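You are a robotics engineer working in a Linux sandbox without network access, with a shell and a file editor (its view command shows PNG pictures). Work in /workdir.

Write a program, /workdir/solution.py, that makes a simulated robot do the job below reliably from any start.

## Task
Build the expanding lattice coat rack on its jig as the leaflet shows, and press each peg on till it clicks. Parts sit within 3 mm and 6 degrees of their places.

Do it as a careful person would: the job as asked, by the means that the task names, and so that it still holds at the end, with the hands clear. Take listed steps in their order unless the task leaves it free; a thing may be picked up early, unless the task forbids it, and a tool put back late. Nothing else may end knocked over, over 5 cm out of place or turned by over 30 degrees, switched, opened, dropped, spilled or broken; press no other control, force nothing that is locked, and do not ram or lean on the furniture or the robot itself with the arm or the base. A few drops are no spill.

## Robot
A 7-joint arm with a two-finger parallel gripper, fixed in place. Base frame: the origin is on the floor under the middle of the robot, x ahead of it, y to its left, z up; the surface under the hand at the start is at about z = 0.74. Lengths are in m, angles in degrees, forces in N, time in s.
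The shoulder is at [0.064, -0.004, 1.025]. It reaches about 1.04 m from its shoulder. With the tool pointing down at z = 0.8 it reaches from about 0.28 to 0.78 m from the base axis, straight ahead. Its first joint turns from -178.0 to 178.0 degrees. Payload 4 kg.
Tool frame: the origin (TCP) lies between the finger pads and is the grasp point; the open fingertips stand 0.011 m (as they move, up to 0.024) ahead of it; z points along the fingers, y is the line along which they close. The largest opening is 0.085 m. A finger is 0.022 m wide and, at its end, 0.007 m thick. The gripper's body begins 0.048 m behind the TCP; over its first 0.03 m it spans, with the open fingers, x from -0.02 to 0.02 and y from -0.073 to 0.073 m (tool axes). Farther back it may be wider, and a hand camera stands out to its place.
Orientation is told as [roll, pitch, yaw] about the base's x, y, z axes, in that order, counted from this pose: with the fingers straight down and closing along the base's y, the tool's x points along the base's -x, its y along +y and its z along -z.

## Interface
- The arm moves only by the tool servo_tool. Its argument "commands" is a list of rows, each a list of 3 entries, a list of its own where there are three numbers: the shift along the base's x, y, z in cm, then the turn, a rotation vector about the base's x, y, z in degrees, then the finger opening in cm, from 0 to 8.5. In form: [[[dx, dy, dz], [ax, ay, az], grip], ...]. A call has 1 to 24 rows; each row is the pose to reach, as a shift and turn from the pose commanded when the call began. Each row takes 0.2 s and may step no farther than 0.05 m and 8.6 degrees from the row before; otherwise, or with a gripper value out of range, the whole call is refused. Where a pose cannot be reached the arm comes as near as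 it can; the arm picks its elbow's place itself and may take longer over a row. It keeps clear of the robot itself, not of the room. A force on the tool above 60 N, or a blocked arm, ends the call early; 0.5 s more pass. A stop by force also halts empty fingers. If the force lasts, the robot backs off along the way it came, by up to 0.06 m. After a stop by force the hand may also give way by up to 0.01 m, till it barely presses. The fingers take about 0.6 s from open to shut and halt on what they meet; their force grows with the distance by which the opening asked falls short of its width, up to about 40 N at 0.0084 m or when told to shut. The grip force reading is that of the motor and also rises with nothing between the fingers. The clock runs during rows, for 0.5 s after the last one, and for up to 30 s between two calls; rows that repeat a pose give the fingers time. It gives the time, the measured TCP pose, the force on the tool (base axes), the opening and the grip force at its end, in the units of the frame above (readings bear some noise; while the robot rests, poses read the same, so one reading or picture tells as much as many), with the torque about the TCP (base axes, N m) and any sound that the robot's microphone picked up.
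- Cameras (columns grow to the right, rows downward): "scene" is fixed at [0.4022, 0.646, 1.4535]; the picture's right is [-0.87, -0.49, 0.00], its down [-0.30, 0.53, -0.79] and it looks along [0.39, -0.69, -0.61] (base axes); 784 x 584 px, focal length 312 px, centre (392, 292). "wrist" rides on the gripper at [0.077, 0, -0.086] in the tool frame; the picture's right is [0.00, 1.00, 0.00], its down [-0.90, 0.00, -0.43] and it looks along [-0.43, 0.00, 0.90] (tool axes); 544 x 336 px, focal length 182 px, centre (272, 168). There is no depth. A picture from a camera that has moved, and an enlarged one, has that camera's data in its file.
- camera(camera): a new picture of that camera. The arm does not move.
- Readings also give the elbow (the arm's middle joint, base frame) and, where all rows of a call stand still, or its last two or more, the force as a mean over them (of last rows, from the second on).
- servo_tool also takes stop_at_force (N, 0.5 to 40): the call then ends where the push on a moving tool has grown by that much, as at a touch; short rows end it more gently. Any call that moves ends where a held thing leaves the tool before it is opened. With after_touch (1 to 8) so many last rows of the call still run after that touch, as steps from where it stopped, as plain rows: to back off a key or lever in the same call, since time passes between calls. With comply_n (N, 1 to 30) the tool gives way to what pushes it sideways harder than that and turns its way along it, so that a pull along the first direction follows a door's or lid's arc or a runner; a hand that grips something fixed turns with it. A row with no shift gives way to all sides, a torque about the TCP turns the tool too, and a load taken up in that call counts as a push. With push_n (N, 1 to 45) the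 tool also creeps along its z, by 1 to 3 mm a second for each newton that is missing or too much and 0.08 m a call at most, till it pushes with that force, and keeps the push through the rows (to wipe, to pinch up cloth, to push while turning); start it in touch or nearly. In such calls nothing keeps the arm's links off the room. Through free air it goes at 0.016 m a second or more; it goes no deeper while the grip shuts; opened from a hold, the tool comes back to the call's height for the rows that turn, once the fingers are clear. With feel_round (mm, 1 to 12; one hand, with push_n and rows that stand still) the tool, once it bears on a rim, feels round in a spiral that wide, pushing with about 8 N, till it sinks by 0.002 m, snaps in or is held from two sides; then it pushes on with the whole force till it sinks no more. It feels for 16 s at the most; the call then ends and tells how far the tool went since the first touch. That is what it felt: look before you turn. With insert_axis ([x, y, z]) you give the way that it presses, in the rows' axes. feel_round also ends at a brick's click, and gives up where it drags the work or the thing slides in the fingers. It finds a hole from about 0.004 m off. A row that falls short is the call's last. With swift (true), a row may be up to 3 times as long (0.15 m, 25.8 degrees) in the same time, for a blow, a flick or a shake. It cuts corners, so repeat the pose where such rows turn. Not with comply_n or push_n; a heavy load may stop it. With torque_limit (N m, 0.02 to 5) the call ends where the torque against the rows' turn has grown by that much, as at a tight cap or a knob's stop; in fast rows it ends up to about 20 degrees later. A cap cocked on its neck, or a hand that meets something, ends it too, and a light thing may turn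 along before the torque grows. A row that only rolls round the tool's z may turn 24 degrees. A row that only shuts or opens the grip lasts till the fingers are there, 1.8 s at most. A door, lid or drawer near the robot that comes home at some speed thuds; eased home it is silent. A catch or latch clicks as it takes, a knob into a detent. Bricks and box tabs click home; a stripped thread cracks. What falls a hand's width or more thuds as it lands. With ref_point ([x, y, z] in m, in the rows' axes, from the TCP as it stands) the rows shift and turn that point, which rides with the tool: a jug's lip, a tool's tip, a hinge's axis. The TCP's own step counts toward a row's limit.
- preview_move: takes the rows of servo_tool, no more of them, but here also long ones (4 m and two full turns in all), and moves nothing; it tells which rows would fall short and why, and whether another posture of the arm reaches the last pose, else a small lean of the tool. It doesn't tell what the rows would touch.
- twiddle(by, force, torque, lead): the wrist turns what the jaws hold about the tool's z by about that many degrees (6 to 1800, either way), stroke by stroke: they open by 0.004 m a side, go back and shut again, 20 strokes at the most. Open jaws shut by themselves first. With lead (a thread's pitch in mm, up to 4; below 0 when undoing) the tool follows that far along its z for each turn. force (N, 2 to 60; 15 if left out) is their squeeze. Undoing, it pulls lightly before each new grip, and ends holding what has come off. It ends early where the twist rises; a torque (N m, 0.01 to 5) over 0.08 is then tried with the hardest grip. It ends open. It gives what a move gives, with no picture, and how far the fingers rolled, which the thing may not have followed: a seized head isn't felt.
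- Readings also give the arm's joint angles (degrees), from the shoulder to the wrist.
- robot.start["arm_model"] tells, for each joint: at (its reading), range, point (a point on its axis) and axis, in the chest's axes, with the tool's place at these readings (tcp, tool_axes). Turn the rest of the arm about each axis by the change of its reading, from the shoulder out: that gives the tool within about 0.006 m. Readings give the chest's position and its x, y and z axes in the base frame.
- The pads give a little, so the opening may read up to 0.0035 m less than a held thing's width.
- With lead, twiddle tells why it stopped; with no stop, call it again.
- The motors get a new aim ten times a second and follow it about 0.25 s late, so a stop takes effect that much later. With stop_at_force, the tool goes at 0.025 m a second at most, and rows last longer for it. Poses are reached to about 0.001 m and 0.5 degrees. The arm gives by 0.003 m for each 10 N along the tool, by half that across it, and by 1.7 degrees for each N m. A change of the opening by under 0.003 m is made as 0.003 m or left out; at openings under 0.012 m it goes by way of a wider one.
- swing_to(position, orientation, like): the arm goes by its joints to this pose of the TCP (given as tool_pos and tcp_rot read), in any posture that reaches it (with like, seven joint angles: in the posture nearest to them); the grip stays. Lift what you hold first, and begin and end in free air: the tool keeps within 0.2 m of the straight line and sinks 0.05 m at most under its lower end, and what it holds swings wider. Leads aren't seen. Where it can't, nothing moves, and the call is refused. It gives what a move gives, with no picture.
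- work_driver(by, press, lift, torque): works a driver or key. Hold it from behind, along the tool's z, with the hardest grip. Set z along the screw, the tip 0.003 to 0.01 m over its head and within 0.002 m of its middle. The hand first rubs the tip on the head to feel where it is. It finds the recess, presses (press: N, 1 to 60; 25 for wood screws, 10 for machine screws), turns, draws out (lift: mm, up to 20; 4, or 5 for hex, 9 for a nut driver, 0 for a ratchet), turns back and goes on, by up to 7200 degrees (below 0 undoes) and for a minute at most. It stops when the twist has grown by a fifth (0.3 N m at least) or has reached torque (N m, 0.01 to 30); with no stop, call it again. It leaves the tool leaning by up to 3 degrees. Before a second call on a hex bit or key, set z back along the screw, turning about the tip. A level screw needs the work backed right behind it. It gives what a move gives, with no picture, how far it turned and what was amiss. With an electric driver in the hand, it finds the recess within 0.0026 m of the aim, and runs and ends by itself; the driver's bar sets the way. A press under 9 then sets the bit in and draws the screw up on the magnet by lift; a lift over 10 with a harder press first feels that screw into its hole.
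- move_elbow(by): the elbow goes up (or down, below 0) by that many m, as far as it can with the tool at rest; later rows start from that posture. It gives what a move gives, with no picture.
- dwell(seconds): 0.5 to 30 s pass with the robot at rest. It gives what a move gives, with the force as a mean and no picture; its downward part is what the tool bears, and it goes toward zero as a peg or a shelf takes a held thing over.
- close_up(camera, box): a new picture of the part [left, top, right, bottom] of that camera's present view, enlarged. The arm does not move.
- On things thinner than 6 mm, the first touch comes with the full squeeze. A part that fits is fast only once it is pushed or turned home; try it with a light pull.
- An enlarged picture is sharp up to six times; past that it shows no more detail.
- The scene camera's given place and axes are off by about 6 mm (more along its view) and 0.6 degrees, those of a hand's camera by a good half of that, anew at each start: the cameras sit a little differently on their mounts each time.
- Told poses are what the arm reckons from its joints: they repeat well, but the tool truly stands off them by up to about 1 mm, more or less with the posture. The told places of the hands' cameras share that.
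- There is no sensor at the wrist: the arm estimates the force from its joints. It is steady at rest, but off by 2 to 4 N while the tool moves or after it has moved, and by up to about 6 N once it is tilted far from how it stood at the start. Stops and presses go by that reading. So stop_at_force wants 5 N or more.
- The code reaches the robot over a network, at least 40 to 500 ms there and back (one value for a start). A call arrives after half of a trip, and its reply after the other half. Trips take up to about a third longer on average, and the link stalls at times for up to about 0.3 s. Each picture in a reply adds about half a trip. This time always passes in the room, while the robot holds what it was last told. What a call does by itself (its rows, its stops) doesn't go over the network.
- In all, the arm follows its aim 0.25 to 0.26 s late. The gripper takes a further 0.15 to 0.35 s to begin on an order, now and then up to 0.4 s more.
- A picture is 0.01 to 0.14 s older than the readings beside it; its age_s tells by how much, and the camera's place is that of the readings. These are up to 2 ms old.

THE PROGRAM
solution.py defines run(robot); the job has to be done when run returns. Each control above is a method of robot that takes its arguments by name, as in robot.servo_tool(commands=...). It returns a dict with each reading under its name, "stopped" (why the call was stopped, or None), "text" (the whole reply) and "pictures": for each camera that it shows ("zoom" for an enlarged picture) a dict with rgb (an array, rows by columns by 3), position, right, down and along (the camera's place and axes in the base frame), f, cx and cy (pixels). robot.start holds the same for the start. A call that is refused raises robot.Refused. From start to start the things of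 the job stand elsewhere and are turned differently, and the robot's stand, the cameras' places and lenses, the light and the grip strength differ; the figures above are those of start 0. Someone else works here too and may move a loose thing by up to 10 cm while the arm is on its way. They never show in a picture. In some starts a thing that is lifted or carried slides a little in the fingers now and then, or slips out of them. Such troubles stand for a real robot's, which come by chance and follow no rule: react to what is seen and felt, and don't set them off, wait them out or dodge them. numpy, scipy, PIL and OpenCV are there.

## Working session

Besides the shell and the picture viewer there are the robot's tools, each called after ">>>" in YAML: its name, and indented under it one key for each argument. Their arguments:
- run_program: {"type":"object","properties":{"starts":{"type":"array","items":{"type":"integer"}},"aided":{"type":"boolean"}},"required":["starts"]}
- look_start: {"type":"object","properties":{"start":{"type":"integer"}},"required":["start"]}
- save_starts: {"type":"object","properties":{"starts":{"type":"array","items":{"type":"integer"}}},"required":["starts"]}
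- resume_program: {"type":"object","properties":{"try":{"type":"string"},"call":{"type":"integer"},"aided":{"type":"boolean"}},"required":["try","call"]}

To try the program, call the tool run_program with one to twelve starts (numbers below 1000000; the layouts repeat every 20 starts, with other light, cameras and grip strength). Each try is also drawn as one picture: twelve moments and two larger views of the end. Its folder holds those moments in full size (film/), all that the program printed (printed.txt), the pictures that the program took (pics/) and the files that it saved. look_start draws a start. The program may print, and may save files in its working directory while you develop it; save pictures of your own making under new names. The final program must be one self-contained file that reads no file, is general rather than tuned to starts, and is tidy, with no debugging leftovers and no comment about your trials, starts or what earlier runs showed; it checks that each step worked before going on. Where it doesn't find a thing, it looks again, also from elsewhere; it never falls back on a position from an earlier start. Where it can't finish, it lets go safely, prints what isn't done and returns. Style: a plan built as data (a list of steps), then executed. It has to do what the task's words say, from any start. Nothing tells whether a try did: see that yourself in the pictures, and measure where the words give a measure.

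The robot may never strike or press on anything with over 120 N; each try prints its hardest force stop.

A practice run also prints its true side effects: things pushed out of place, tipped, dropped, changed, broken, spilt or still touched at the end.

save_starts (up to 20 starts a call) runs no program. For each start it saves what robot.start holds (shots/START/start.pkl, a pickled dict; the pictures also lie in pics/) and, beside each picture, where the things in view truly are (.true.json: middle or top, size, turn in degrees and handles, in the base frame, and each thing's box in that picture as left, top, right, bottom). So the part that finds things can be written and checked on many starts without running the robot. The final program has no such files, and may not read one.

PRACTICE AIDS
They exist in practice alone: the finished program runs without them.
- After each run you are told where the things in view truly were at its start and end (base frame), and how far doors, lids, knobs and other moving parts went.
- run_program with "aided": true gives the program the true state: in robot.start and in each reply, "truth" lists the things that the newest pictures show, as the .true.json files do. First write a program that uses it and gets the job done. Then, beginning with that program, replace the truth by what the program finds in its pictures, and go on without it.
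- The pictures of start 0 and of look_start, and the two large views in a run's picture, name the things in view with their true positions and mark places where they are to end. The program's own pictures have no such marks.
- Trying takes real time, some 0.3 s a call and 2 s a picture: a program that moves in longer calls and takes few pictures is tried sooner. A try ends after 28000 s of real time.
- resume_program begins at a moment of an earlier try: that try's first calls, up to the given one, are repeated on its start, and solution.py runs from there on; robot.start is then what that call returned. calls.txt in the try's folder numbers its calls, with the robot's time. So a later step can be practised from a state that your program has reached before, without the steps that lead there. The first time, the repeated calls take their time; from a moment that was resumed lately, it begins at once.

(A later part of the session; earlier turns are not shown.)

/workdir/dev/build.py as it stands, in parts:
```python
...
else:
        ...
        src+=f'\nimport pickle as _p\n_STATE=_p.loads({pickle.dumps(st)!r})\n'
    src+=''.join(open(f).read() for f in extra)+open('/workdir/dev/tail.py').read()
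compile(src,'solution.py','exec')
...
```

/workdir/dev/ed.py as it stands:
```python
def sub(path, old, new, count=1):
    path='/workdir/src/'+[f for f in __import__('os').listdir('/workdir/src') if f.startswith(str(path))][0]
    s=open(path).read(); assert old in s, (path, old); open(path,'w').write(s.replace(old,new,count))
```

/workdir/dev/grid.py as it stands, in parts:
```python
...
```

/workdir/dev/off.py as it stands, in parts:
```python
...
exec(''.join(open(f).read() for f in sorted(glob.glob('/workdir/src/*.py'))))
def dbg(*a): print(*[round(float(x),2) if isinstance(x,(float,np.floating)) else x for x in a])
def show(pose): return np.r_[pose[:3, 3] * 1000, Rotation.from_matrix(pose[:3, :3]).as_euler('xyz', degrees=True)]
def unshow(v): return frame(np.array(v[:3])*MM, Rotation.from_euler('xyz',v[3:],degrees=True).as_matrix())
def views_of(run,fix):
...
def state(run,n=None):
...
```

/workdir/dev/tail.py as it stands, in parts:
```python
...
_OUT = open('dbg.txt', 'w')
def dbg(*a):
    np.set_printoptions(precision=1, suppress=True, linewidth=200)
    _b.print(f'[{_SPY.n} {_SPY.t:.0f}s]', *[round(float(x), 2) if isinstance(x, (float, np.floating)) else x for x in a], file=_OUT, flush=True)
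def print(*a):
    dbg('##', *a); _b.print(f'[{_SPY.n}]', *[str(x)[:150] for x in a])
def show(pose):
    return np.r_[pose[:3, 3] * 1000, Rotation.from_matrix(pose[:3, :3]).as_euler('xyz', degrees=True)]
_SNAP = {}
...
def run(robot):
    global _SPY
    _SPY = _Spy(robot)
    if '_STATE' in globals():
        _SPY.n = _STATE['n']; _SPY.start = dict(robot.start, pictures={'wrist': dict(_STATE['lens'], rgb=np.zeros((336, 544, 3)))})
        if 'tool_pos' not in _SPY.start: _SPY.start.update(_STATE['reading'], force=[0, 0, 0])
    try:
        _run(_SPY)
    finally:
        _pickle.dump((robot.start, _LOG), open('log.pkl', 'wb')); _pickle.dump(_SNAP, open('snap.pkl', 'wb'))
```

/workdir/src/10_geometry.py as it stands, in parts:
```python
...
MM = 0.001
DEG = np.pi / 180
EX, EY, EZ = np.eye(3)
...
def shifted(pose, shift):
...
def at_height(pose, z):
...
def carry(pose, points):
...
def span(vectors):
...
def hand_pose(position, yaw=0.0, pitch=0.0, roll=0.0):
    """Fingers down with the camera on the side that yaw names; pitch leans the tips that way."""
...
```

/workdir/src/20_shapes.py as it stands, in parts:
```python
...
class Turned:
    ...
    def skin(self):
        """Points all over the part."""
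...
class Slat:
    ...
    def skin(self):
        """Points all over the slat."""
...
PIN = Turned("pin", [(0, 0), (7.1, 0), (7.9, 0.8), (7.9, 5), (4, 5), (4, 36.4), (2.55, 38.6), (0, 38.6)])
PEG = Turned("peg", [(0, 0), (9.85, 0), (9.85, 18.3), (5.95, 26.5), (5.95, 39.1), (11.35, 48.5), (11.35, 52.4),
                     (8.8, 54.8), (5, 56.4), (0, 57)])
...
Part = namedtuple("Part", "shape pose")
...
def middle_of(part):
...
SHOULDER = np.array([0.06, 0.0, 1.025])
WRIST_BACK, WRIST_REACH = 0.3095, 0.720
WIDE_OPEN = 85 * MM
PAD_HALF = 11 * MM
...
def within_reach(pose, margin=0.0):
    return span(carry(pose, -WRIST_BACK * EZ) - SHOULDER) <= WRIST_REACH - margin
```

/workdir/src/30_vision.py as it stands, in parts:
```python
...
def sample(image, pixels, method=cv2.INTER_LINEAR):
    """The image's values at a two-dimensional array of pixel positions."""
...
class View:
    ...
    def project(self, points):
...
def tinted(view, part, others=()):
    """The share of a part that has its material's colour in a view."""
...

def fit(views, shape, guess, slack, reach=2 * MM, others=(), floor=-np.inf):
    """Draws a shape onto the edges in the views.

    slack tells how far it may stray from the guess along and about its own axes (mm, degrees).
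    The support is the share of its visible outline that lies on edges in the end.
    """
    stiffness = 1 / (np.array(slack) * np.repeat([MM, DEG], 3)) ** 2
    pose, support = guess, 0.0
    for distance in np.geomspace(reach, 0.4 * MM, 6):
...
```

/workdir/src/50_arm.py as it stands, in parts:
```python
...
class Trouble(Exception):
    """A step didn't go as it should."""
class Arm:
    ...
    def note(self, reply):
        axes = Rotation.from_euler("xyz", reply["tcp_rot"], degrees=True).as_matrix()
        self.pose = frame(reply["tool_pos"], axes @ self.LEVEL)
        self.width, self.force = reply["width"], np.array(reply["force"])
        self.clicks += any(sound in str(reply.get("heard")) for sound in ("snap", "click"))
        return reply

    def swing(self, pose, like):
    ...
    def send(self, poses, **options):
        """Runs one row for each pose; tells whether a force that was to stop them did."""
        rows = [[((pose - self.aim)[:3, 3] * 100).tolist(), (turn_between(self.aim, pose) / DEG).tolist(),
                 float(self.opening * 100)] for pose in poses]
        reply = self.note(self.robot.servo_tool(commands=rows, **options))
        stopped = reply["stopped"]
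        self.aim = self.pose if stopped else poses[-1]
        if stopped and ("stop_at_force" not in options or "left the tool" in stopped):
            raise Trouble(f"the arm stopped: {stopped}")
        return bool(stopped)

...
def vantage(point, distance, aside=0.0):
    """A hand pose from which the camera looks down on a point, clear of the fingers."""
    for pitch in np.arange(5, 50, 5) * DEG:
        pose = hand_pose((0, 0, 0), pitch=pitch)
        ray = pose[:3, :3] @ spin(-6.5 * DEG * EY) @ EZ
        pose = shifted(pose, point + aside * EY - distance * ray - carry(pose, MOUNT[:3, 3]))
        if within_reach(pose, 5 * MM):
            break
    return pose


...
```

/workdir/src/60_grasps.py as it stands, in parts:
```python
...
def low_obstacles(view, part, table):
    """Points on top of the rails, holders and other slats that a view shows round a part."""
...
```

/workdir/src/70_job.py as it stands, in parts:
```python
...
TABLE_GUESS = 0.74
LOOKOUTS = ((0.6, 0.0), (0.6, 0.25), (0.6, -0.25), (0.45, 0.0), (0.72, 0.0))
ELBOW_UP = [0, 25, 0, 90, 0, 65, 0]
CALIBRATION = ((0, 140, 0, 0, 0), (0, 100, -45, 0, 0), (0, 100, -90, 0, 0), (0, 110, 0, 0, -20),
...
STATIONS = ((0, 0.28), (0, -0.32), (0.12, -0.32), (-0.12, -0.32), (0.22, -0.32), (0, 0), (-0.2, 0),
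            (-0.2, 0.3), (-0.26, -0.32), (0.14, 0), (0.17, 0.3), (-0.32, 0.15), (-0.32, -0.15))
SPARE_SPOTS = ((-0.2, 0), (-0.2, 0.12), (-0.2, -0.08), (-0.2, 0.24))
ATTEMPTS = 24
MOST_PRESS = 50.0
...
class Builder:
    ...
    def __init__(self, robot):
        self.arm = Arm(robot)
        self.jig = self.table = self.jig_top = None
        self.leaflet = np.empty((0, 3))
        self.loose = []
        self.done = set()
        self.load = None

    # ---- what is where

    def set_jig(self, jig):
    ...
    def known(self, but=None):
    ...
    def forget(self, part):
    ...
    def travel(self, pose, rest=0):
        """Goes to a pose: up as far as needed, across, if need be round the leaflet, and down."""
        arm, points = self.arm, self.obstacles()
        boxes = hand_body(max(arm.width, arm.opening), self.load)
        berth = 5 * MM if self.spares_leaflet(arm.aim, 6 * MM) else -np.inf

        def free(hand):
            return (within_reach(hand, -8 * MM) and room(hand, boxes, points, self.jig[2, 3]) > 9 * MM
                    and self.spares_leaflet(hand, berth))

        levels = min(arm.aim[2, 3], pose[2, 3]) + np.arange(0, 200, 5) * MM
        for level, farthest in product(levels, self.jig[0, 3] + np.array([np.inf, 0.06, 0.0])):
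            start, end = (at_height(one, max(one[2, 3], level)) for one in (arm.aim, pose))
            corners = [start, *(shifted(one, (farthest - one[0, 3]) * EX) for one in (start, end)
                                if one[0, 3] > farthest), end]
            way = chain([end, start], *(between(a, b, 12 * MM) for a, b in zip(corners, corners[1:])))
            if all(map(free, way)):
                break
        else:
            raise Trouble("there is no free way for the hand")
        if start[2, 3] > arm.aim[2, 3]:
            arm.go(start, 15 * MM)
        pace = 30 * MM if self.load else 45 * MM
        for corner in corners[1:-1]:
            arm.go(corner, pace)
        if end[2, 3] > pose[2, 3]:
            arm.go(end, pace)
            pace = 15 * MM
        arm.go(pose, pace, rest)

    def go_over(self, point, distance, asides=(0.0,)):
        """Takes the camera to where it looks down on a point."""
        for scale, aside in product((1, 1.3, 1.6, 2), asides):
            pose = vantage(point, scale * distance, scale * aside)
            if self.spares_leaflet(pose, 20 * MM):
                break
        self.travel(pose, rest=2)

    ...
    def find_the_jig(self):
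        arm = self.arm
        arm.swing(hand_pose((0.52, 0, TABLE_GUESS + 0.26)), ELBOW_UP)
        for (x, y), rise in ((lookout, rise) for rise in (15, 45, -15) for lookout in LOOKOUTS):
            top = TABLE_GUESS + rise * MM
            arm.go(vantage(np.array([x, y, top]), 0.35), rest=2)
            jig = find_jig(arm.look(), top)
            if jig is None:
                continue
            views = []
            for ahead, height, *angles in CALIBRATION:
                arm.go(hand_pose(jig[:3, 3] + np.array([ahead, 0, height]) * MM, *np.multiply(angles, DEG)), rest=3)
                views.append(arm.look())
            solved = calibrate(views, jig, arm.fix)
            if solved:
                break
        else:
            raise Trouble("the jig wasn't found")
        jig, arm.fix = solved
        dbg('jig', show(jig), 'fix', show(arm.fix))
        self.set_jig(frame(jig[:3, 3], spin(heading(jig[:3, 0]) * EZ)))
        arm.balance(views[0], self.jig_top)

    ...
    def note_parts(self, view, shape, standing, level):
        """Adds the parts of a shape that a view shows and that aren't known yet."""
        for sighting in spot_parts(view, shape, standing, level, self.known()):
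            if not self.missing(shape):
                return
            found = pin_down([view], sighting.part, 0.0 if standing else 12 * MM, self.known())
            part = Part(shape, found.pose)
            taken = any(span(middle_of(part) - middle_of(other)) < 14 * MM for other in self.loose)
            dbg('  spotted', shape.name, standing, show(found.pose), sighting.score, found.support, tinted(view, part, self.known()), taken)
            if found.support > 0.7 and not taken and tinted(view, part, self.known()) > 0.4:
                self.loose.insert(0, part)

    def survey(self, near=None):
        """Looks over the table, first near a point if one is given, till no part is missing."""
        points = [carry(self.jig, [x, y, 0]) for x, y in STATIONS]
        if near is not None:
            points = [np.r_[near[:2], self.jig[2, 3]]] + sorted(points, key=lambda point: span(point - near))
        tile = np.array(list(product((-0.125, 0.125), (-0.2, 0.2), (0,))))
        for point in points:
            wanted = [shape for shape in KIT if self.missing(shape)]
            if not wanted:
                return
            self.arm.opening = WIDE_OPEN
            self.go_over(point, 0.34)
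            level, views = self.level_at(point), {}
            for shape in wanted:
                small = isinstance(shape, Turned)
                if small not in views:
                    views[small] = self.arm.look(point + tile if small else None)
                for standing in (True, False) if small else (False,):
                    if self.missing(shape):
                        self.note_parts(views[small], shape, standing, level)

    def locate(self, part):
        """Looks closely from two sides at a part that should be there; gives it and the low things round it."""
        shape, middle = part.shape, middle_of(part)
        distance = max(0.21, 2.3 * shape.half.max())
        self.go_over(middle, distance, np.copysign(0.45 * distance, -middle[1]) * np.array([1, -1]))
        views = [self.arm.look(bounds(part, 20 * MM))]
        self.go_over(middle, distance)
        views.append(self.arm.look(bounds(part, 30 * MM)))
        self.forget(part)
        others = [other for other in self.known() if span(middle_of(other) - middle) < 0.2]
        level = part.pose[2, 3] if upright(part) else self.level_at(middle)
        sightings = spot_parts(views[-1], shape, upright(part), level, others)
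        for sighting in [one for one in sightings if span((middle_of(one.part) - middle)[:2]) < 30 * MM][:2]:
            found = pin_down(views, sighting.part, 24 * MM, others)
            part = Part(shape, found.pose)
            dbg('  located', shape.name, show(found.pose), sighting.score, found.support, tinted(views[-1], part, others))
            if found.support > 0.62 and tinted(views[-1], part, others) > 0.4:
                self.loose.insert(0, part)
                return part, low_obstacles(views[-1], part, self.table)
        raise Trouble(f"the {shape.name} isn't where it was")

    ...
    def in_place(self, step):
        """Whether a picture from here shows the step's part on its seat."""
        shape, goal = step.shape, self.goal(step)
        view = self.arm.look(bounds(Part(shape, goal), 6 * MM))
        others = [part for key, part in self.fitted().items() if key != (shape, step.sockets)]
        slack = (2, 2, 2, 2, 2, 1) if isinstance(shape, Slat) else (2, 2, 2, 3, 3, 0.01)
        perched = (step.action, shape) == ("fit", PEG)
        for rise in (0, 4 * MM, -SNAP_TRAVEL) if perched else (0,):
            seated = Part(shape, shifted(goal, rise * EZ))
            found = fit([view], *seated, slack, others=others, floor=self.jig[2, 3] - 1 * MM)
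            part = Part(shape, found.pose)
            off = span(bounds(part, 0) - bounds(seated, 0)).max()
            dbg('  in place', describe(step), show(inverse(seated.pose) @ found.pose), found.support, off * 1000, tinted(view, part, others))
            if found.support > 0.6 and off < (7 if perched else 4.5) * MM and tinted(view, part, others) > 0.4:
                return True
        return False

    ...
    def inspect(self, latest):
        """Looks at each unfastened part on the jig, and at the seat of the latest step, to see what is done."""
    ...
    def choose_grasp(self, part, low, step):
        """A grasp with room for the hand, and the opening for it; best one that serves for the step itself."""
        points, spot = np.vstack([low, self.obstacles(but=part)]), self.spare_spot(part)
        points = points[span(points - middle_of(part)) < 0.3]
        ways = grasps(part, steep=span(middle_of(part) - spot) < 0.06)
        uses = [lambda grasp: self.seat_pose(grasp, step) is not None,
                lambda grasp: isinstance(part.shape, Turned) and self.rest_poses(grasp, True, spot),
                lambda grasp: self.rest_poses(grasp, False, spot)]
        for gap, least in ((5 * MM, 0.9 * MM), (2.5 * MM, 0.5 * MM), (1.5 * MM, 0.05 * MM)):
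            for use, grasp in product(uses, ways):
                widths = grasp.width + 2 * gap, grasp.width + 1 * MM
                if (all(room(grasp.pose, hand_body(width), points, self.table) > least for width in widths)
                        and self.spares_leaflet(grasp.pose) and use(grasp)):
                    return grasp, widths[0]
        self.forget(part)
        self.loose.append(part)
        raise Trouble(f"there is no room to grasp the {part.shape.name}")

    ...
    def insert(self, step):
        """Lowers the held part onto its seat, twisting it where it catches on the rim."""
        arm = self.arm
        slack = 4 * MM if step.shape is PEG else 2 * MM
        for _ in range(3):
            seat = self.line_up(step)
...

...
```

```bash
cd /workdir && cat > /tmp/t.py <<'E'
exec(open('/workdir/dev/off.py').read())
import re
for run in ('014_start0','014_start5','014_start7','014_start9','014_start1'):
    S=state(run,60); V=views_of(run,S['fix']); print(run,S['gains'])
    for l in open(glob.glob(f'runs/*{run}')[0]+'/dbg.txt'):
        m=re.match(r'\[(\d+) .*(located|spotted) pin (True |False )?\[(.*)\] (\S+) (\S+) (\S+)',l)
        if m and int(m[1])<(140 if m[2]=='located' else 30) and float(m[6])>.55:
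            n=int(m[1]); v=V.get(n) 
            if m[2]=='spotted': v=[V[k] for k in (n,n-1) if k in V and V[k].f>200][:1]; v=v[0] if v else None
            if v is None: continue
            pose=unshow([float(x) for x in m[4].split()])
            P=carry(pose,PIN.skin()*[.7,.7,1]); rgb=sample(v.rgb,v.project(P)[None])[0]
            tones=np.log(rgb*S['gains']+6); y=tones[:,1]-tones[:,2]
            print(n,m[2],m[3],pose[:3,3]*1000,'sup',m[6],'tint',m[7],'R pct',np.percentile(rgb[:,0],[10,50,90]).round(),'G',np.percentile(rgb[:,1],[10,50,90]).round(),'y',np.percentile(y,[10,50,90]), 'new',np.mean((y>.58)|(rgb[:,0]*S['gains'][0]>235)).round(2))
E
python /tmp/t.py 2>&1 | cut -c1-200
```

```text
014_start0 [0.94 1.   1.07]
25 spotted True  [735.  236.6 744.7] sup 0.99 tint 1.0 R pct [ 97. 121. 218.] G [ 67.  78. 173.] y [0.65 1.07 1.37] new 1.0
25 spotted True  [595.5 236.5 744.1] sup 1.0 tint 0.98 R pct [ 89. 128. 206.] G [ 58.  86. 162.] y [0.62 1.07 1.37] new 0.98
25 spotted True  [711.8 192.1 744.7] sup 1.0 tint 0.74 R pct [115. 131. 241.] G [ 74.  84. 219.] y [0.48 1.18 1.42] new 0.74
25 spotted True  [642.2 236.6 745.8] sup 1.0 tint 0.37 R pct [104. 186. 245.] G [ 73. 162. 235.] y [0.24 0.43 1.29] new 0.36
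25 spotted True  [688.5 236.6 746.1] sup 0.95 tint 0.44 R pct [ 99. 184. 245.] G [ 66. 161. 238.] y [0.25 0.46 1.19] new 0.44
25 spotted True  [665.4 192.1 744.6] sup 0.94 tint 0.47 R pct [120. 147. 245.] G [ 78. 118. 238.] y [0.04 0.43 1.24] new 0.46
25 spotted True  [618.8 191.9 743.2] sup 0.95 tint 0.57 R pct [119. 140. 244.] G [ 78.  97. 234.] y [0.11 0.89 1.31] new 0.57
25 spotted True  [717.8 306.5 744.2] sup 0.57 tint 0.0 R pct [ 75.  97. 111.] G [53. 74. 88.] y [0.12 0.16 0.23] new 0.0
25 spotted True  [648.4 341.  750.3] sup 0.59 tint 0.37 R pct [30. 38. 51.] G [20. 27. 38.] y [0.35 0.55 0.61] new 0.37
25 spotted False  [641.6 237.3 734.3] sup 0.63 tint 0.08 R pct [150. 177. 244.] G [123. 151. 233.] y [0.23 0.44 0.52] new 0.08
25 spotted False  [642.8 340.7 763.3] sup 0.69 tint 0.38 R pct [30. 37. 44.] G [20. 25. 32.] y [0.35 0.55 0.61] new 0.38
28 spotted True  [ 684.5 -318.9  748.9] sup 0.56 tint 0.0 R pct [ 30.  47. 148.] G [ 35.  43. 106.] y [0.01 0.15 0.24] new 0.0
28 spotted False  [ 583.5 -396.7  761.9] sup 0.69 tint 0.17 R pct [ 8. 19. 63.] G [12. 20. 47.] y [0.1  0.27 0.71] new 0.17
28 spotted False  [ 732.4 -237.   746.8] sup 0.56 tint 0.12 R pct [ 63. 167. 196.] G [ 50. 137. 161.] y [0.36 0.43 0.59] new 0.12
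28 spotted False  [ 637.3 -243.7  767.2] sup 0.71 tint 0.05 R pct [125. 179. 193.] G [ 97. 148. 159.] y [0.27 0.43 0.45] new 0.05
28 spotted False  [ 579.6 -380.4  745.9] sup 0.61 tint 0.11 R pct [21. 30. 34.] G [23. 35. 43.] y [0.03 0.07 0.59] new 0.11
55 located None [665.5 192.8 747. ] sup 0.95 tint 0.95 R pct [116. 158. 236.] G [ 78. 118. 189.] y [0.65 0.85 1.36] new 0.99
74 located None [619.4 192.7 747.5] sup 0.95 tint 0.68 R pct [134. 184. 254.] G [100. 155. 237.] y [0.45 0.66 1.02] new 0.81
92 located None [711.6 192.8 746.9] sup 0.95 tint 0.98 R pct [ 89. 119. 195.] G [ 64.  87. 152.] y [0.7  0.86 1.2 ] new 0.98
109 located None [642.4 236.6 747.4] sup 0.92 tint 0.94 R pct [118. 165. 232.] G [ 81. 122. 188.] y [0.64 0.8  1.32] new 0.94
127 located None [711.6 192.4 747. ] sup 0.95 tint 0.97 R pct [ 99. 141. 220.] G [ 72. 104. 172.] y [0.67 0.83 1.21] new 0.97
014_start5 [0.96 1.   1.05]
25 spotted True  [734.7 235.7 743. ] sup 0.98 tint 1.0 R pct [116. 147. 231.] G [ 81.  98. 188.] y [0.66 1.05 1.27] new 1.0
25 spotted True  [594.3 236.2 746.4] sup 0.97 tint 0.93 R pct [117. 170. 233.] G [ 79. 134. 200.] y [0.59 0.81 1.22] new 0.93
25 spotted True  [711.1 190.9 742.5] sup 0.96 tint 0.69 R pct [132. 153. 241.] G [ 91. 106. 225.] y [0.4  0.97 1.24] new 0.7
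25 spotted True  [663.5 190.9 746.4] sup 0.93 tint 0.28 R pct [147. 180. 244.] G [103. 152. 236.] y [0.03 0.25 0.97] new 0.33
25 spotted True  [641.5 235.6 750.9] sup 0.98 tint 0.13 R pct [136. 204. 242.] G [107. 189. 231.] y [0.09 0.18 0.65] new 0.18
25 spotted True  [617.3 191.1 742.5] sup 0.92 tint 0.31 R pct [146. 172. 245.] G [101. 136. 236.] y [0.04 0.35 0.92] new 0.39
25 spotted True  [687.5 236.  746.2] sup 0.92 tint 0.25 R pct [139. 204. 246.] G [ 99. 185. 237.] y [0.12 0.26 0.86] new 0.37
25 spotted True  [714.7 310.2 749.3] sup 0.62 tint 0.0 R pct [101. 107. 124.] G [75. 82. 97.] y [0.12 0.14 0.26] new 0.0
25 spotted True  [647.5 342.7 748.4] sup 0.72 tint 0.09 R pct [36. 50. 68.] G [25. 36. 48.] y [0.32 0.48 0.57] new 0.09
25 spotted True  [739.4 354.3 749.7] sup 0.57 tint 0.0 R pct [ 95. 106. 115.] G [67. 81. 92.] y [0.1  0.16 0.29] new 0.0
25 spotted False  [688.5 236.7 731.7] sup 0.63 tint 0.06 R pct [174. 204. 244.] G [143. 169. 235.] y [0.12 0.43 0.49] new 0.14
55 located None [662.9 191.6 748.3] sup 0.83 tint 0.93 R pct [143. 186. 241.] G [103. 142. 194.] y [0.7  0.8  0.96] new 1.0
74 located None [617.8 192.6 746.8] sup 0.89 tint 0.31 R pct [204. 229. 254.] G [165. 211. 254.] y [0.27 0.46 0.72] new 0.62
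91 located None [618.2 192.3 747.8] sup 0.9 tint 0.39 R pct [169. 217. 254.] G [129. 194. 250.] y [0.31 0.5  0.84] new 0.71
108 located None [618.1 192.4 747.8] sup 0.94 tint 0.43 R pct [184. 217. 254.] G [142. 192. 252.] y [0.32 0.56 0.8 ] new 0.75
127 located None [687.1 236.4 748.4] sup 0.93 tint 0.93 R pct [164. 196. 248.] G [122. 146. 202.] y [0.7  0.79 0.96] new 1.0
014_start7 [0.97 1.   1.03]
25 spotted True  [734.6 235.7 744.6] sup 0.95 tint 1.0 R pct [106. 145. 230.] G [ 76.  97. 190.] y [0.66 1.04 1.27] new 1.0
25 spotted True  [594.9 236.  744.5] sup 0.99 tint 0.94 R pct [102. 154. 224.] G [ 72. 113. 182.] y [0.64 0.97 1.23] new 0.99
25 spotted True  [711.2 191.3 744.6] sup 0.99 tint 0.72 R pct [134. 150. 243.] G [ 92. 105. 228.] y [0.43 1.07 1.28] new 0.84
25 spotted True  [641.6 236.  746.9] sup 0.98 tint 0.18 R pct [116. 206. 245.] G [ 91. 191. 236.] y [0.1  0.23 0.74] new 0.36
25 spotted True  [665.2 192.  745.9] sup 0.94 tint 0.43 R pct [141. 173. 246.] G [ 97. 143. 239.] y [0.05 0.36 1.08] new 0.66
25 spotted True  [688.1 235.8 746. ] sup 0.97 tint 0.34 R pct [118. 191. 245.] G [ 86. 176. 238.] y [0.14 0.33 1.  ] new 0.56
25 spotted True  [618.  191.1 742.7] sup 0.93 tint 0.5 R pct [143. 158. 245.] G [102. 119. 238.] y [0.08 0.58 1.05] new 0.68
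25 spotted True  [715.6 310.7 747.8] sup 0.58 tint 0.0 R pct [ 95. 101. 116.] G [73. 80. 93.] y [0.1  0.14 0.26] new 0.0
25 spotted True  [646.3 341.5 745.5] sup 0.6 tint 0.07 R pct [33. 39. 53.] G [22. 28. 39.] y [0.31 0.49 0.56] new 0.06
25 spotted True  [740.7 354.3 749.9] sup 0.57 tint 0.0 R pct [ 93. 103. 110.] G [68. 81. 90.] y [0.08 0.14 0.27] new 0.0
25 spotted True  [639.7 361.6 746.9] sup 0.59 tint 0.0 R pct [71. 85. 97.] G [55. 68. 78.] y [0.11 0.16 0.22] new 0.0
25 spotted True  [691.9 339.4 748.8] sup 0.68 tint 0.01 R pct [40. 54. 72.] G [28. 40. 57.] y [0.3  0.44 0.48] new 0.01
25 spotted False  [686.2 238.9 776. ] sup 0.73 tint 0.09 R pct [167. 193. 245.] G [145. 163. 238.] y [0.13 0.39 0.53] new 0.29
28 spotted True  [ 656.1 -322.   745.7] sup 0.59 tint 0.0 R pct [ 33.  61. 163.] G [ 43.  58. 122.] y [0.   0.12 0.22] new 0.0
56 located None [666.1 192.7 748.1] sup 0.97 tint 0.94 R pct [123. 141. 204.] G [ 91. 106. 164.] y [0.7  0.86 1.11] new 0.94
98 located None [652.6  17.7 764. ] sup 0.99 tint 0.97 R pct [101. 124. 147.] G [ 77.  93. 108.] y [0.76 0.93 1.  ] new 0.97
116 located None [449.2  -7.  749.8] sup 0.91 tint 0.93 R pct [ 81. 104. 156.] G [ 72.  85. 124.] y [0.67 0.87 0.92] new 0.95
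134 located None [449.5 -24.5 741.3] sup 0.95 tint 0.01 R pct [153. 211. 251.] G [139. 199. 246.] y [0.07 0.2  0.4 ] new 0.31
014_start9 [1.06 1.   0.98]
25 spotted True  [734.  236.9 744. ] sup 0.99 tint 1.0 R pct [ 92. 124. 202.] G [ 74.  93. 178.] y [0.69 0.99 1.2 ] new 1.0
25 spotted True  [594.3 237.3 744.4] sup 0.99 tint 0.98 R pct [ 93. 135. 205.] G [ 72. 112. 182.] y [0.65 0.98 1.26] new 1.0
25 spotted True  [711.1 191.9 744. ] sup 0.97 tint 0.81 R pct [113. 126. 231.] G [ 84.  94. 227.] y [0.56 1.11 1.3 ] new 0.95
25 spotted True  [641.1 237.3 746.3] sup 1.0 tint 0.28 R pct [ 99. 184. 236.] G [ 87. 189. 249.] y [0.24 0.38 0.95] new 0.52
25 spotted True  [687.4 237.1 746.2] sup 0.95 tint 0.45 R pct [101. 182. 237.] G [ 81. 180. 253.] y [0.33 0.51 1.04] new 0.75
25 spotted True  [664.1 192.6 744.3] sup 0.93 tint 0.42 R pct [120. 145. 237.] G [ 92. 132. 253.] y [0.07 0.41 1.09] new 0.69
25 spotted True  [617.5 192.6 743.4] sup 0.95 tint 0.51 R pct [124. 144. 236.] G [ 94. 122. 251.] y [0.13 0.59 1.1 ] new 0.76
25 spotted True  [714.5 311.7 747.2] sup 0.6 tint 0.0 R pct [ 82.  87. 100.] G [71. 77. 88.] y [0.09 0.12 0.23] new 0.0
25 spotted False  [641.6 239.2 761.1] sup 0.72 tint 0.04 R pct [147. 170. 235.] G [139. 168. 246.] y [0.23 0.4  0.45] new 0.24
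56 located None [664.7 193.4 748.8] sup 0.9 tint 0.96 R pct [125. 173. 222.] G [ 98. 151. 199.] y [0.67 0.75 1.1 ] new 1.0
74 located None [618.5 193.5 748.1] sup 0.92 tint 0.57 R pct [139. 203. 236.] G [126. 193. 234.] y [0.49 0.59 0.81] new 0.78
92 located None [711.1 193.  748.7] sup 0.91 tint 0.99 R pct [101. 156. 208.] G [ 83. 133. 185.] y [0.68 0.78 1.05] new 1.0
109 located None [641.8 237.8 748.3] sup 0.94 tint 0.89 R pct [118. 189. 243.] G [102. 168. 233.] y [0.57 0.71 0.92] new 1.0
127 located None [711.2 193.4 748.5] sup 0.93 tint 0.97 R pct [107. 160. 208.] G [ 88. 140. 187.] y [0.67 0.76 1.03] new 0.98
014_start1 [0.94 1.   1.05]
25 spotted True  [596.3 235.6 744. ] sup 0.97 tint 0.97 R pct [112. 150. 213.] G [ 74. 109. 168.] y [0.66 1.02 1.32] new 0.98
25 spotted True  [735.7 234.7 744.8] sup 0.97 tint 1.0 R pct [111. 150. 231.] G [ 78. 102. 185.] y [0.68 1.01 1.24] new 1.0
25 spotted True  [713.2 190.8 742.3] sup 0.95 tint 0.69 R pct [133. 148. 247.] G [ 87. 105. 230.] y [0.43 0.98 1.24] new 0.78
25 spotted True  [666.4 191.1 744.6] sup 0.93 tint 0.25 R pct [134. 187. 251.] G [ 90. 161. 244.] y [0.03 0.22 0.99] new 0.41
25 spotted True  [643.4 235.8 749. ] sup 0.97 tint 0.27 R pct [132. 206. 248.] G [100. 188. 237.] y [0.27 0.39 0.85] new 0.35
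25 spotted True  [689.5 235.7 748.3] sup 0.99 tint 0.29 R pct [126. 204. 251.] G [ 92. 184. 241.] y [0.22 0.37 0.93] new 0.39
25 spotted True  [619.6 190.7 742.6] sup 0.92 tint 0.37 R pct [140. 160. 250.] G [ 94. 131. 238.] y [0.08 0.4  1.03] new 0.46
25 spotted True  [716.  311.6 746.5] sup 0.62 tint 0.0 R pct [ 92.  98. 109.] G [69. 75. 86.] y [0.1  0.14 0.25] new 0.0
25 spotted True  [642.5 360.6 745.2] sup 0.64 tint 0.0 R pct [68. 84. 96.] G [52. 64. 75.] y [0.12 0.18 0.23] new 0.0
25 spotted False  [690.  236.4 740.7] sup 0.63 tint 0.06 R pct [174. 197. 250.] G [142. 175. 239.] y [0.22 0.4  0.48] new 0.16
25 spotted False  [643.2 237.  756.3] sup 0.79 tint 0.06 R pct [167. 204. 250.] G [136. 183. 241.] y [0.19 0.34 0.47] new 0.18
55 located None [667.2 192.  749.1] sup 0.91 tint 1.0 R pct [ 96. 115. 157.] G [ 70.  79. 121.] y [0.77 0.92 1.15] new 1.0
73 located None [621.1 192.  748.4] sup 0.95 tint 0.93 R pct [109. 169. 235.] G [ 79. 133. 192.] y [0.63 0.77 1.13] new 0.93
91 located None [713.1 191.8 749. ] sup 0.95 tint 1.0 R pct [ 87. 104. 124.] G [64. 77. 95.] y [0.78 0.89 1.02] new 1.0
108 located None [644.3 236.  748.4] sup 0.81 tint 1.0 R pct [106. 142. 187.] G [ 73. 105. 145.] y [0.74 0.84 1.13] new 1.0
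128 located None [690.3 236.1 747.8] sup 0.87 tint 1.0 R pct [ 85. 125. 175.] G [ 62.  87. 135.] y [0.79 0.95 1.12] new 1.0
```

```bash
cd /workdir && cat runs/014_start*/dbg.txt | grep "spotted" | grep -v " pin " | awk '{n=NF; s=$(n-2); t=$(n-1); name=($4=="peg")?"peg "$5:$4; if (s>0.6) print name, s, t, $n}' | sort | uniq -c | sort -k2,2 -k3,3 | awk '{printf "%s | ", $0} NR%5==0 {print ""}' | cut -c1-220 | head -60
```

```text
      1 long 0.95 1.0 False |       1 long 0.97 0.96 False |       1 long 0.97 1.0 False |       2 long 0.99 0.99 False |       2 long 0.99 1.0 False | 
      1 long 1.0 0.88 False |       1 long 1.0 0.98 False |       3 long 1.0 1.0 False |       1 peg True 0.89 0.62 False |       1 peg True 0.91 0.63 False | 
      1 peg True 0.91 0.71 False |       1 peg True 0.92 0.61 False |       1 peg True 0.92 0.65 False |       1 peg True 0.93 0.66 False |       1 peg True 0.93 0.68 False | 
      1 peg True 0.93 0.71 False |       1 peg True 0.94 0.62 False |       1 peg True 0.94 0.74 False |       1 peg True 0.94 0.86 False |       1 peg True 0.94 0.9 False | 
      1 peg True 0.95 0.65 False |       1 peg True 0.96 0.72 False |       1 peg True 0.96 0.75 False |       1 peg True 0.96 0.8 False |       1 peg True 0.96 0.84 False | 
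      1 peg True 0.96 0.92 False |       1 peg True 0.96 0.96 False |       1 peg True 0.96 0.98 False |       1 peg True 0.97 0.81 False |       1 peg True 0.97 0.83 False | 
      1 peg True 0.97 0.92 False |       1 peg True 0.98 0.69 False |       1 peg True 0.98 0.7 False |       1 peg True 0.98 0.84 False |       1 peg True 0.98 0.88 False | 
      1 peg True 0.98 0.89 False |       1 peg True 0.99 0.7 False |       1 peg True 0.99 0.72 False |       1 peg True 0.99 0.76 False |       1 peg True 0.99 0.77 False | 
      1 peg True 0.99 0.89 False |       1 peg True 1.0 0.72 False |       2 peg True 0.97 0.85 False |       2 peg True 0.97 0.93 False |       2 peg True 0.98 0.72 False | 
      2 peg True 0.99 0.74 False |       1 short 0.61 0.18 False |       1 short 0.61 0.29 False |       1 short 0.61 0.39 False |       1 short 0.61 0.4 False | 
      1 short 0.63 0.0 False |       1 short 0.63 0.22 False |       1 short 0.63 0.36 False |       1 short 0.64 0.1 False |       1 short 0.66 0.25 False | 
      1 short 0.67 0.01 False |       1 short 0.68 0.36 False |       1 short 0.69 0.14 False |       1 short 0.69 0.15 False |       1 short 0.72 0.01 False | 
      1 short 0.76 0.03 False |       1 short 0.76 0.2 False |       1 short 0.77 0.34 False |       1 short 0.79 0.15 False |       1 short 0.8 0.09 False | 
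      1 short 0.82 0.21 False |       1 short 0.86 0.05 False |       1 short 0.89 0.0 False |       1 short 0.91 0.01 False |       1 short 0.92 0.25 False | 
      1 short 0.92 1.0 False |       1 short 0.95 0.0 False |       1 short 0.96 0.02 False |       1 short 0.96 0.92 False |       1 short 0.97 1.0 False | 
      2 short 0.98 1.0 False |       2 short 0.99 0.98 False |       3 short 0.99 1.0 False |       1 short 1.0 0.02 False |       2 short 1.0 0.99 False | 
      3 short 1.0 0.0 False |      12 short 1.0 1.0 False | 
```

```bash
cd /workdir && cat > /tmp/e.py <<'E'
exec(open('/workdir/dev/ed.py').read())
sub(20,'''WRIST_BACK, WRIST_REACH = 0.3095, 0.720
''','''UPRIGHT_ELBOW = SHOULDER + 0.42 * EZ
WRIST_BACK, WRIST_REACH, WRIST_BERTH = 0.3095, 0.720, 0.39
''')
sub(20,'''    return span(carry(pose, -WRIST_BACK * EZ) - SHOULDER) <= WRIST_REACH - margin
''','''    """Whether the arm gets there neither stretched out nor with its upper arm tipping over backward."""
    wrist = carry(pose, -WRIST_BACK * EZ)
    return span(wrist - SHOULDER) <= WRIST_REACH - margin and span(wrist - UPRIGHT_ELBOW) >= WRIST_BERTH + 4 * margin
''')
sub(30,'''def fit(views, shape''','''def looks_right(views, part, support, others):
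    """Whether a fitted outline has its part's colour. A pin may glint white, so there a full outline will do."""
    return (part.shape is PIN and support > 0.88) or any(tinted(view, part, others) > 0.4 for view in views)


def fit(views, shape''')
sub(50,'''    for pitch in np.arange(5, 50, 5) * DEG:
''','''    for pitch in sorted(np.arange(-30, 50, 5) * DEG, key=lambda pitch: abs(pitch - 6 * DEG)):
''')
sub(50,'''        self.clicks += any(''','''        self.joints = np.array(reply["joint angles"])
        self.clicks += any(''')
sub(50,'''        self.aim = self.pose if stopped else poses[-1]
''','''        short = "out of reach" in reply["text"] and span((self.pose - poses[-1])[:3, 3]) > 3 * MM
        self.aim = self.pose if stopped or short else poses[-1]
        if short:
            raise Trouble("the arm falls short")
''')
sub(70,'''            taken = any(span(middle_of(part) - middle_of(other)) < 14 * MM for other in self.loose)
''','''            taken = any(span(middle_of(part) - middle_of(other)) < 14 * MM for other in self.loose + self.phantoms)
''')
sub(70,'''            if found.support > 0.7 and not taken and tinted(view, part, self.known()) > 0.4:
''','''            if found.support > 0.7 and not taken and looks_right([view], part, found.support, self.known()):
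''')
sub(70,'''            dbg('  spotted', shape.name, standing, show(found.pose), sighting.score, found.support, tinted(view, part, self.known()), taken)
''','''            dbg('  spotted', shape.name, standing, show(found.pose), sighting.score, found.support, tinted(view, part, self.known()), taken, when=found.support > 0.7)
''')
sub(70,'''                        self.note_parts(views[small], shape, standing, level)
''','''                        self.note_parts(views[small], shape, standing, level)
        self.phantoms = []
''')
sub(70,'''        self.loose = []
''','''        self.loose = []
        self.phantoms = []
''')
sub(70,'''            part = Part(shape, found.pose)
            dbg('  located', shape.name, show(found.pose), sighting.score, found.support, tinted(views[-1], part, others))
            if found.support > 0.62 and tinted(views[-1], part, others) > 0.4:
                self.loose.insert(0, part)
                return part, low_obstacles(views[-1], part, self.table)
''','''            seen = Part(shape, found.pose)
            dbg('  located', shape.name, show(found.pose), sighting.score, found.support, tinted(views[-1], seen, others))
            if found.support > 0.62 and looks_right(views, seen, found.support, others):
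                self.loose.append(seen)
                return seen, low_obstacles(views[-1], seen, self.table)
        self.phantoms.append(part)
''')
sub(70,'''        self.forget(part)
        self.loose.append(part)
        raise Trouble(f"there is no room''','''        raise Trouble(f"there is no room''')
sub(70,'''            if found.support > 0.6 and off < (7 if perched else 4.5) * MM and tinted(view, part, others) > 0.4:
''','''            if found.support > 0.6 and off < (7 if perched else 5) * MM and looks_right([view], part, found.support, others):
''')
sub(70,'''        slack = 4 * MM if step.shape is PEG else 2 * MM
''','''        slack = 4 * MM if step.shape is PEG else 3 * MM
''')
sub(70,'''    def go_over(self, point''','''    def straighten(self):
        """Brings the elbow back up if the arm has strayed into another posture."""
        if self.arm.joints[1] < 0 or abs(self.arm.joints[2]) > 70:
            self.travel(HOME)
            self.arm.swing(HOME, ELBOW_UP)

    def go_over(self, point''')
sub(70,'''        arm.swing(hand_pose((0.52, 0, TABLE_GUESS + 0.26)), ELBOW_UP)
''','''        arm.swing(HOME, ELBOW_UP)
''')
sub(70,'''ELBOW_UP = [0''','''HOME = hand_pose((0.52, 0, TABLE_GUESS + 0.26))
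ELBOW_UP = [0''')
sub(70,'''        self.load = None
        self.inspect(step)
''','''        self.load = None
        self.straighten()
        self.inspect(step)
''')
E
python /tmp/e.py && python - <<'E'
import re
p='/workdir/dev/tail.py'; s=open(p).read()
s=s.replace("def dbg(*a):\n","def dbg(*a, when=True):\n    if not when: return\n").replace("def show(pose):\n","import warnings; warnings.filterwarnings('ignore', message='Gimbal')\ndef show(pose):\n")
s=s.replace("_SPY.start.update(_STATE['reading'], force=[0, 0, 0])","_SPY.start.update(_STATE['reading'], force=[0, 0, 0], **{'joint angles': [0, 25, 0, 90, 0, 65, 0]})")
open(p,'w').write(s)
p='/workdir/dev/off.py'; s=open(p).read()
s=s.replace("def dbg(*a): print","def dbg(*a,when=True): when and print")
open(p,'w').write(s)
E
cat > /tmp/v.py <<'E'
exec(open('/workdir/dev/off.py').read())
for x,y in STATIONS:
    p=vantage(np.array([.65+x,y-.025,.755]),.34); print(x,y,show(p),within_reach(p))
for x,y in SPARE_SPOTS:
    p=vantage(np.array([.65+x,y-.025,.755]),.21); print(x,y,show(p),within_reach(p))
print(within_reach(HOME))
E
python /tmp/v.py; python dev/build.py dev
```

```text
0 0.28 [ 590.17  255.   1001.54  180.     -5.      0.  ] True
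0 -0.32 [ 590.17 -345.   1001.54  180.     -5.      0.  ] True
0.12 -0.32 [ 668.27 -345.    987.4   180.    -15.      0.  ] True
-0.12 -0.32 [ 470.17 -345.   1001.54  180.     -5.      0.  ] True
0.22 -0.32 [ 729.46 -345.    966.21  180.    -25.      0.  ] True
0 0 [ 590.17  -25.   1001.54  180.     -5.      0.  ] True
-0.2 0 [ 433.89  -25.   1008.18  180.      5.      0.  ] True
-0.2 0.3 [ 390.17  275.   1001.54  180.     -5.      0.  ] True
-0.26 -0.32 [ 330.17 -345.   1001.54  180.     -5.      0.  ] True
0.14 0 [ 730.17  -25.   1001.54  180.     -5.      0.  ] True
0.17 0.3 [718.27 275.   987.4  180.   -15.     0.  ] True
-0.32 0.15 [ 358.1   125.   1007.13  180.     15.      0.  ] True
-0.32 -0.15 [ 358.1  -175.   1007.13  180.     15.      0.  ] True
-0.2 0 [397.17 -25.   876.65 180.     0.     0.  ] True
-0.2 0.12 [386.77  95.   871.58 180.    -5.     0.  ] True
-0.2 -0.08 [ 386.77 -105.    871.58  180.     -5.      0.  ] True
-0.2 0.24 [386.77 215.   871.58 180.    -5.     0.  ] True
True
```

```bash
cd /workdir && cat > /tmp/e.py <<'E'
exec(open('/workdir/dev/ed.py').read())
sub(70,'''        for level, farthest in product(levels, self.jig[0, 3] + np.array([np.inf, 0.06, 0.0])):
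            start, end = (at_height(one, max(one[2, 3], level)) for one in (arm.aim, pose))
            corners = [start, *(shifted(one, (farthest - one[0, 3]) * EX) for one in (start, end)
                                if one[0, 3] > farthest), end]
''','''        for level, lane in product(levels, self.jig[0, 3] + LANES):
            start, end = (at_height(one, max(one[2, 3], level)) for one in (arm.aim, pose))
            corners = [start, *(shifted(one, (np.clip(one[0, 3], *lane) - one[0, 3]) * EX) for one in (start, end)
                                if not lane[0] <= one[0, 3] <= lane[1]), end]
''')
sub(70,'''ATTEMPTS = 24''','''# Ranges of x about the jig's middle that the hand may keep to on its way, clear of the base and of the leaflet.
LANES = np.array([(-np.inf, np.inf), (-0.18, 0.06), (-0.1, 0.0)])
ATTEMPTS = 24''')
sub(70,'''            taken = any(span(middle_of(part) - middle_of(other)) < 14 * MM for other in self.loose + self.phantoms)
''','''            listed = self.loose + [phantom for phantom in self.phantoms if phantom.shape is shape]
            taken = any(span(middle_of(part) - middle_of(other)) < 14 * MM for other in listed)
''')
E
python /tmp/e.py; python dev/build.py dev
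```

```text
(no output)
```

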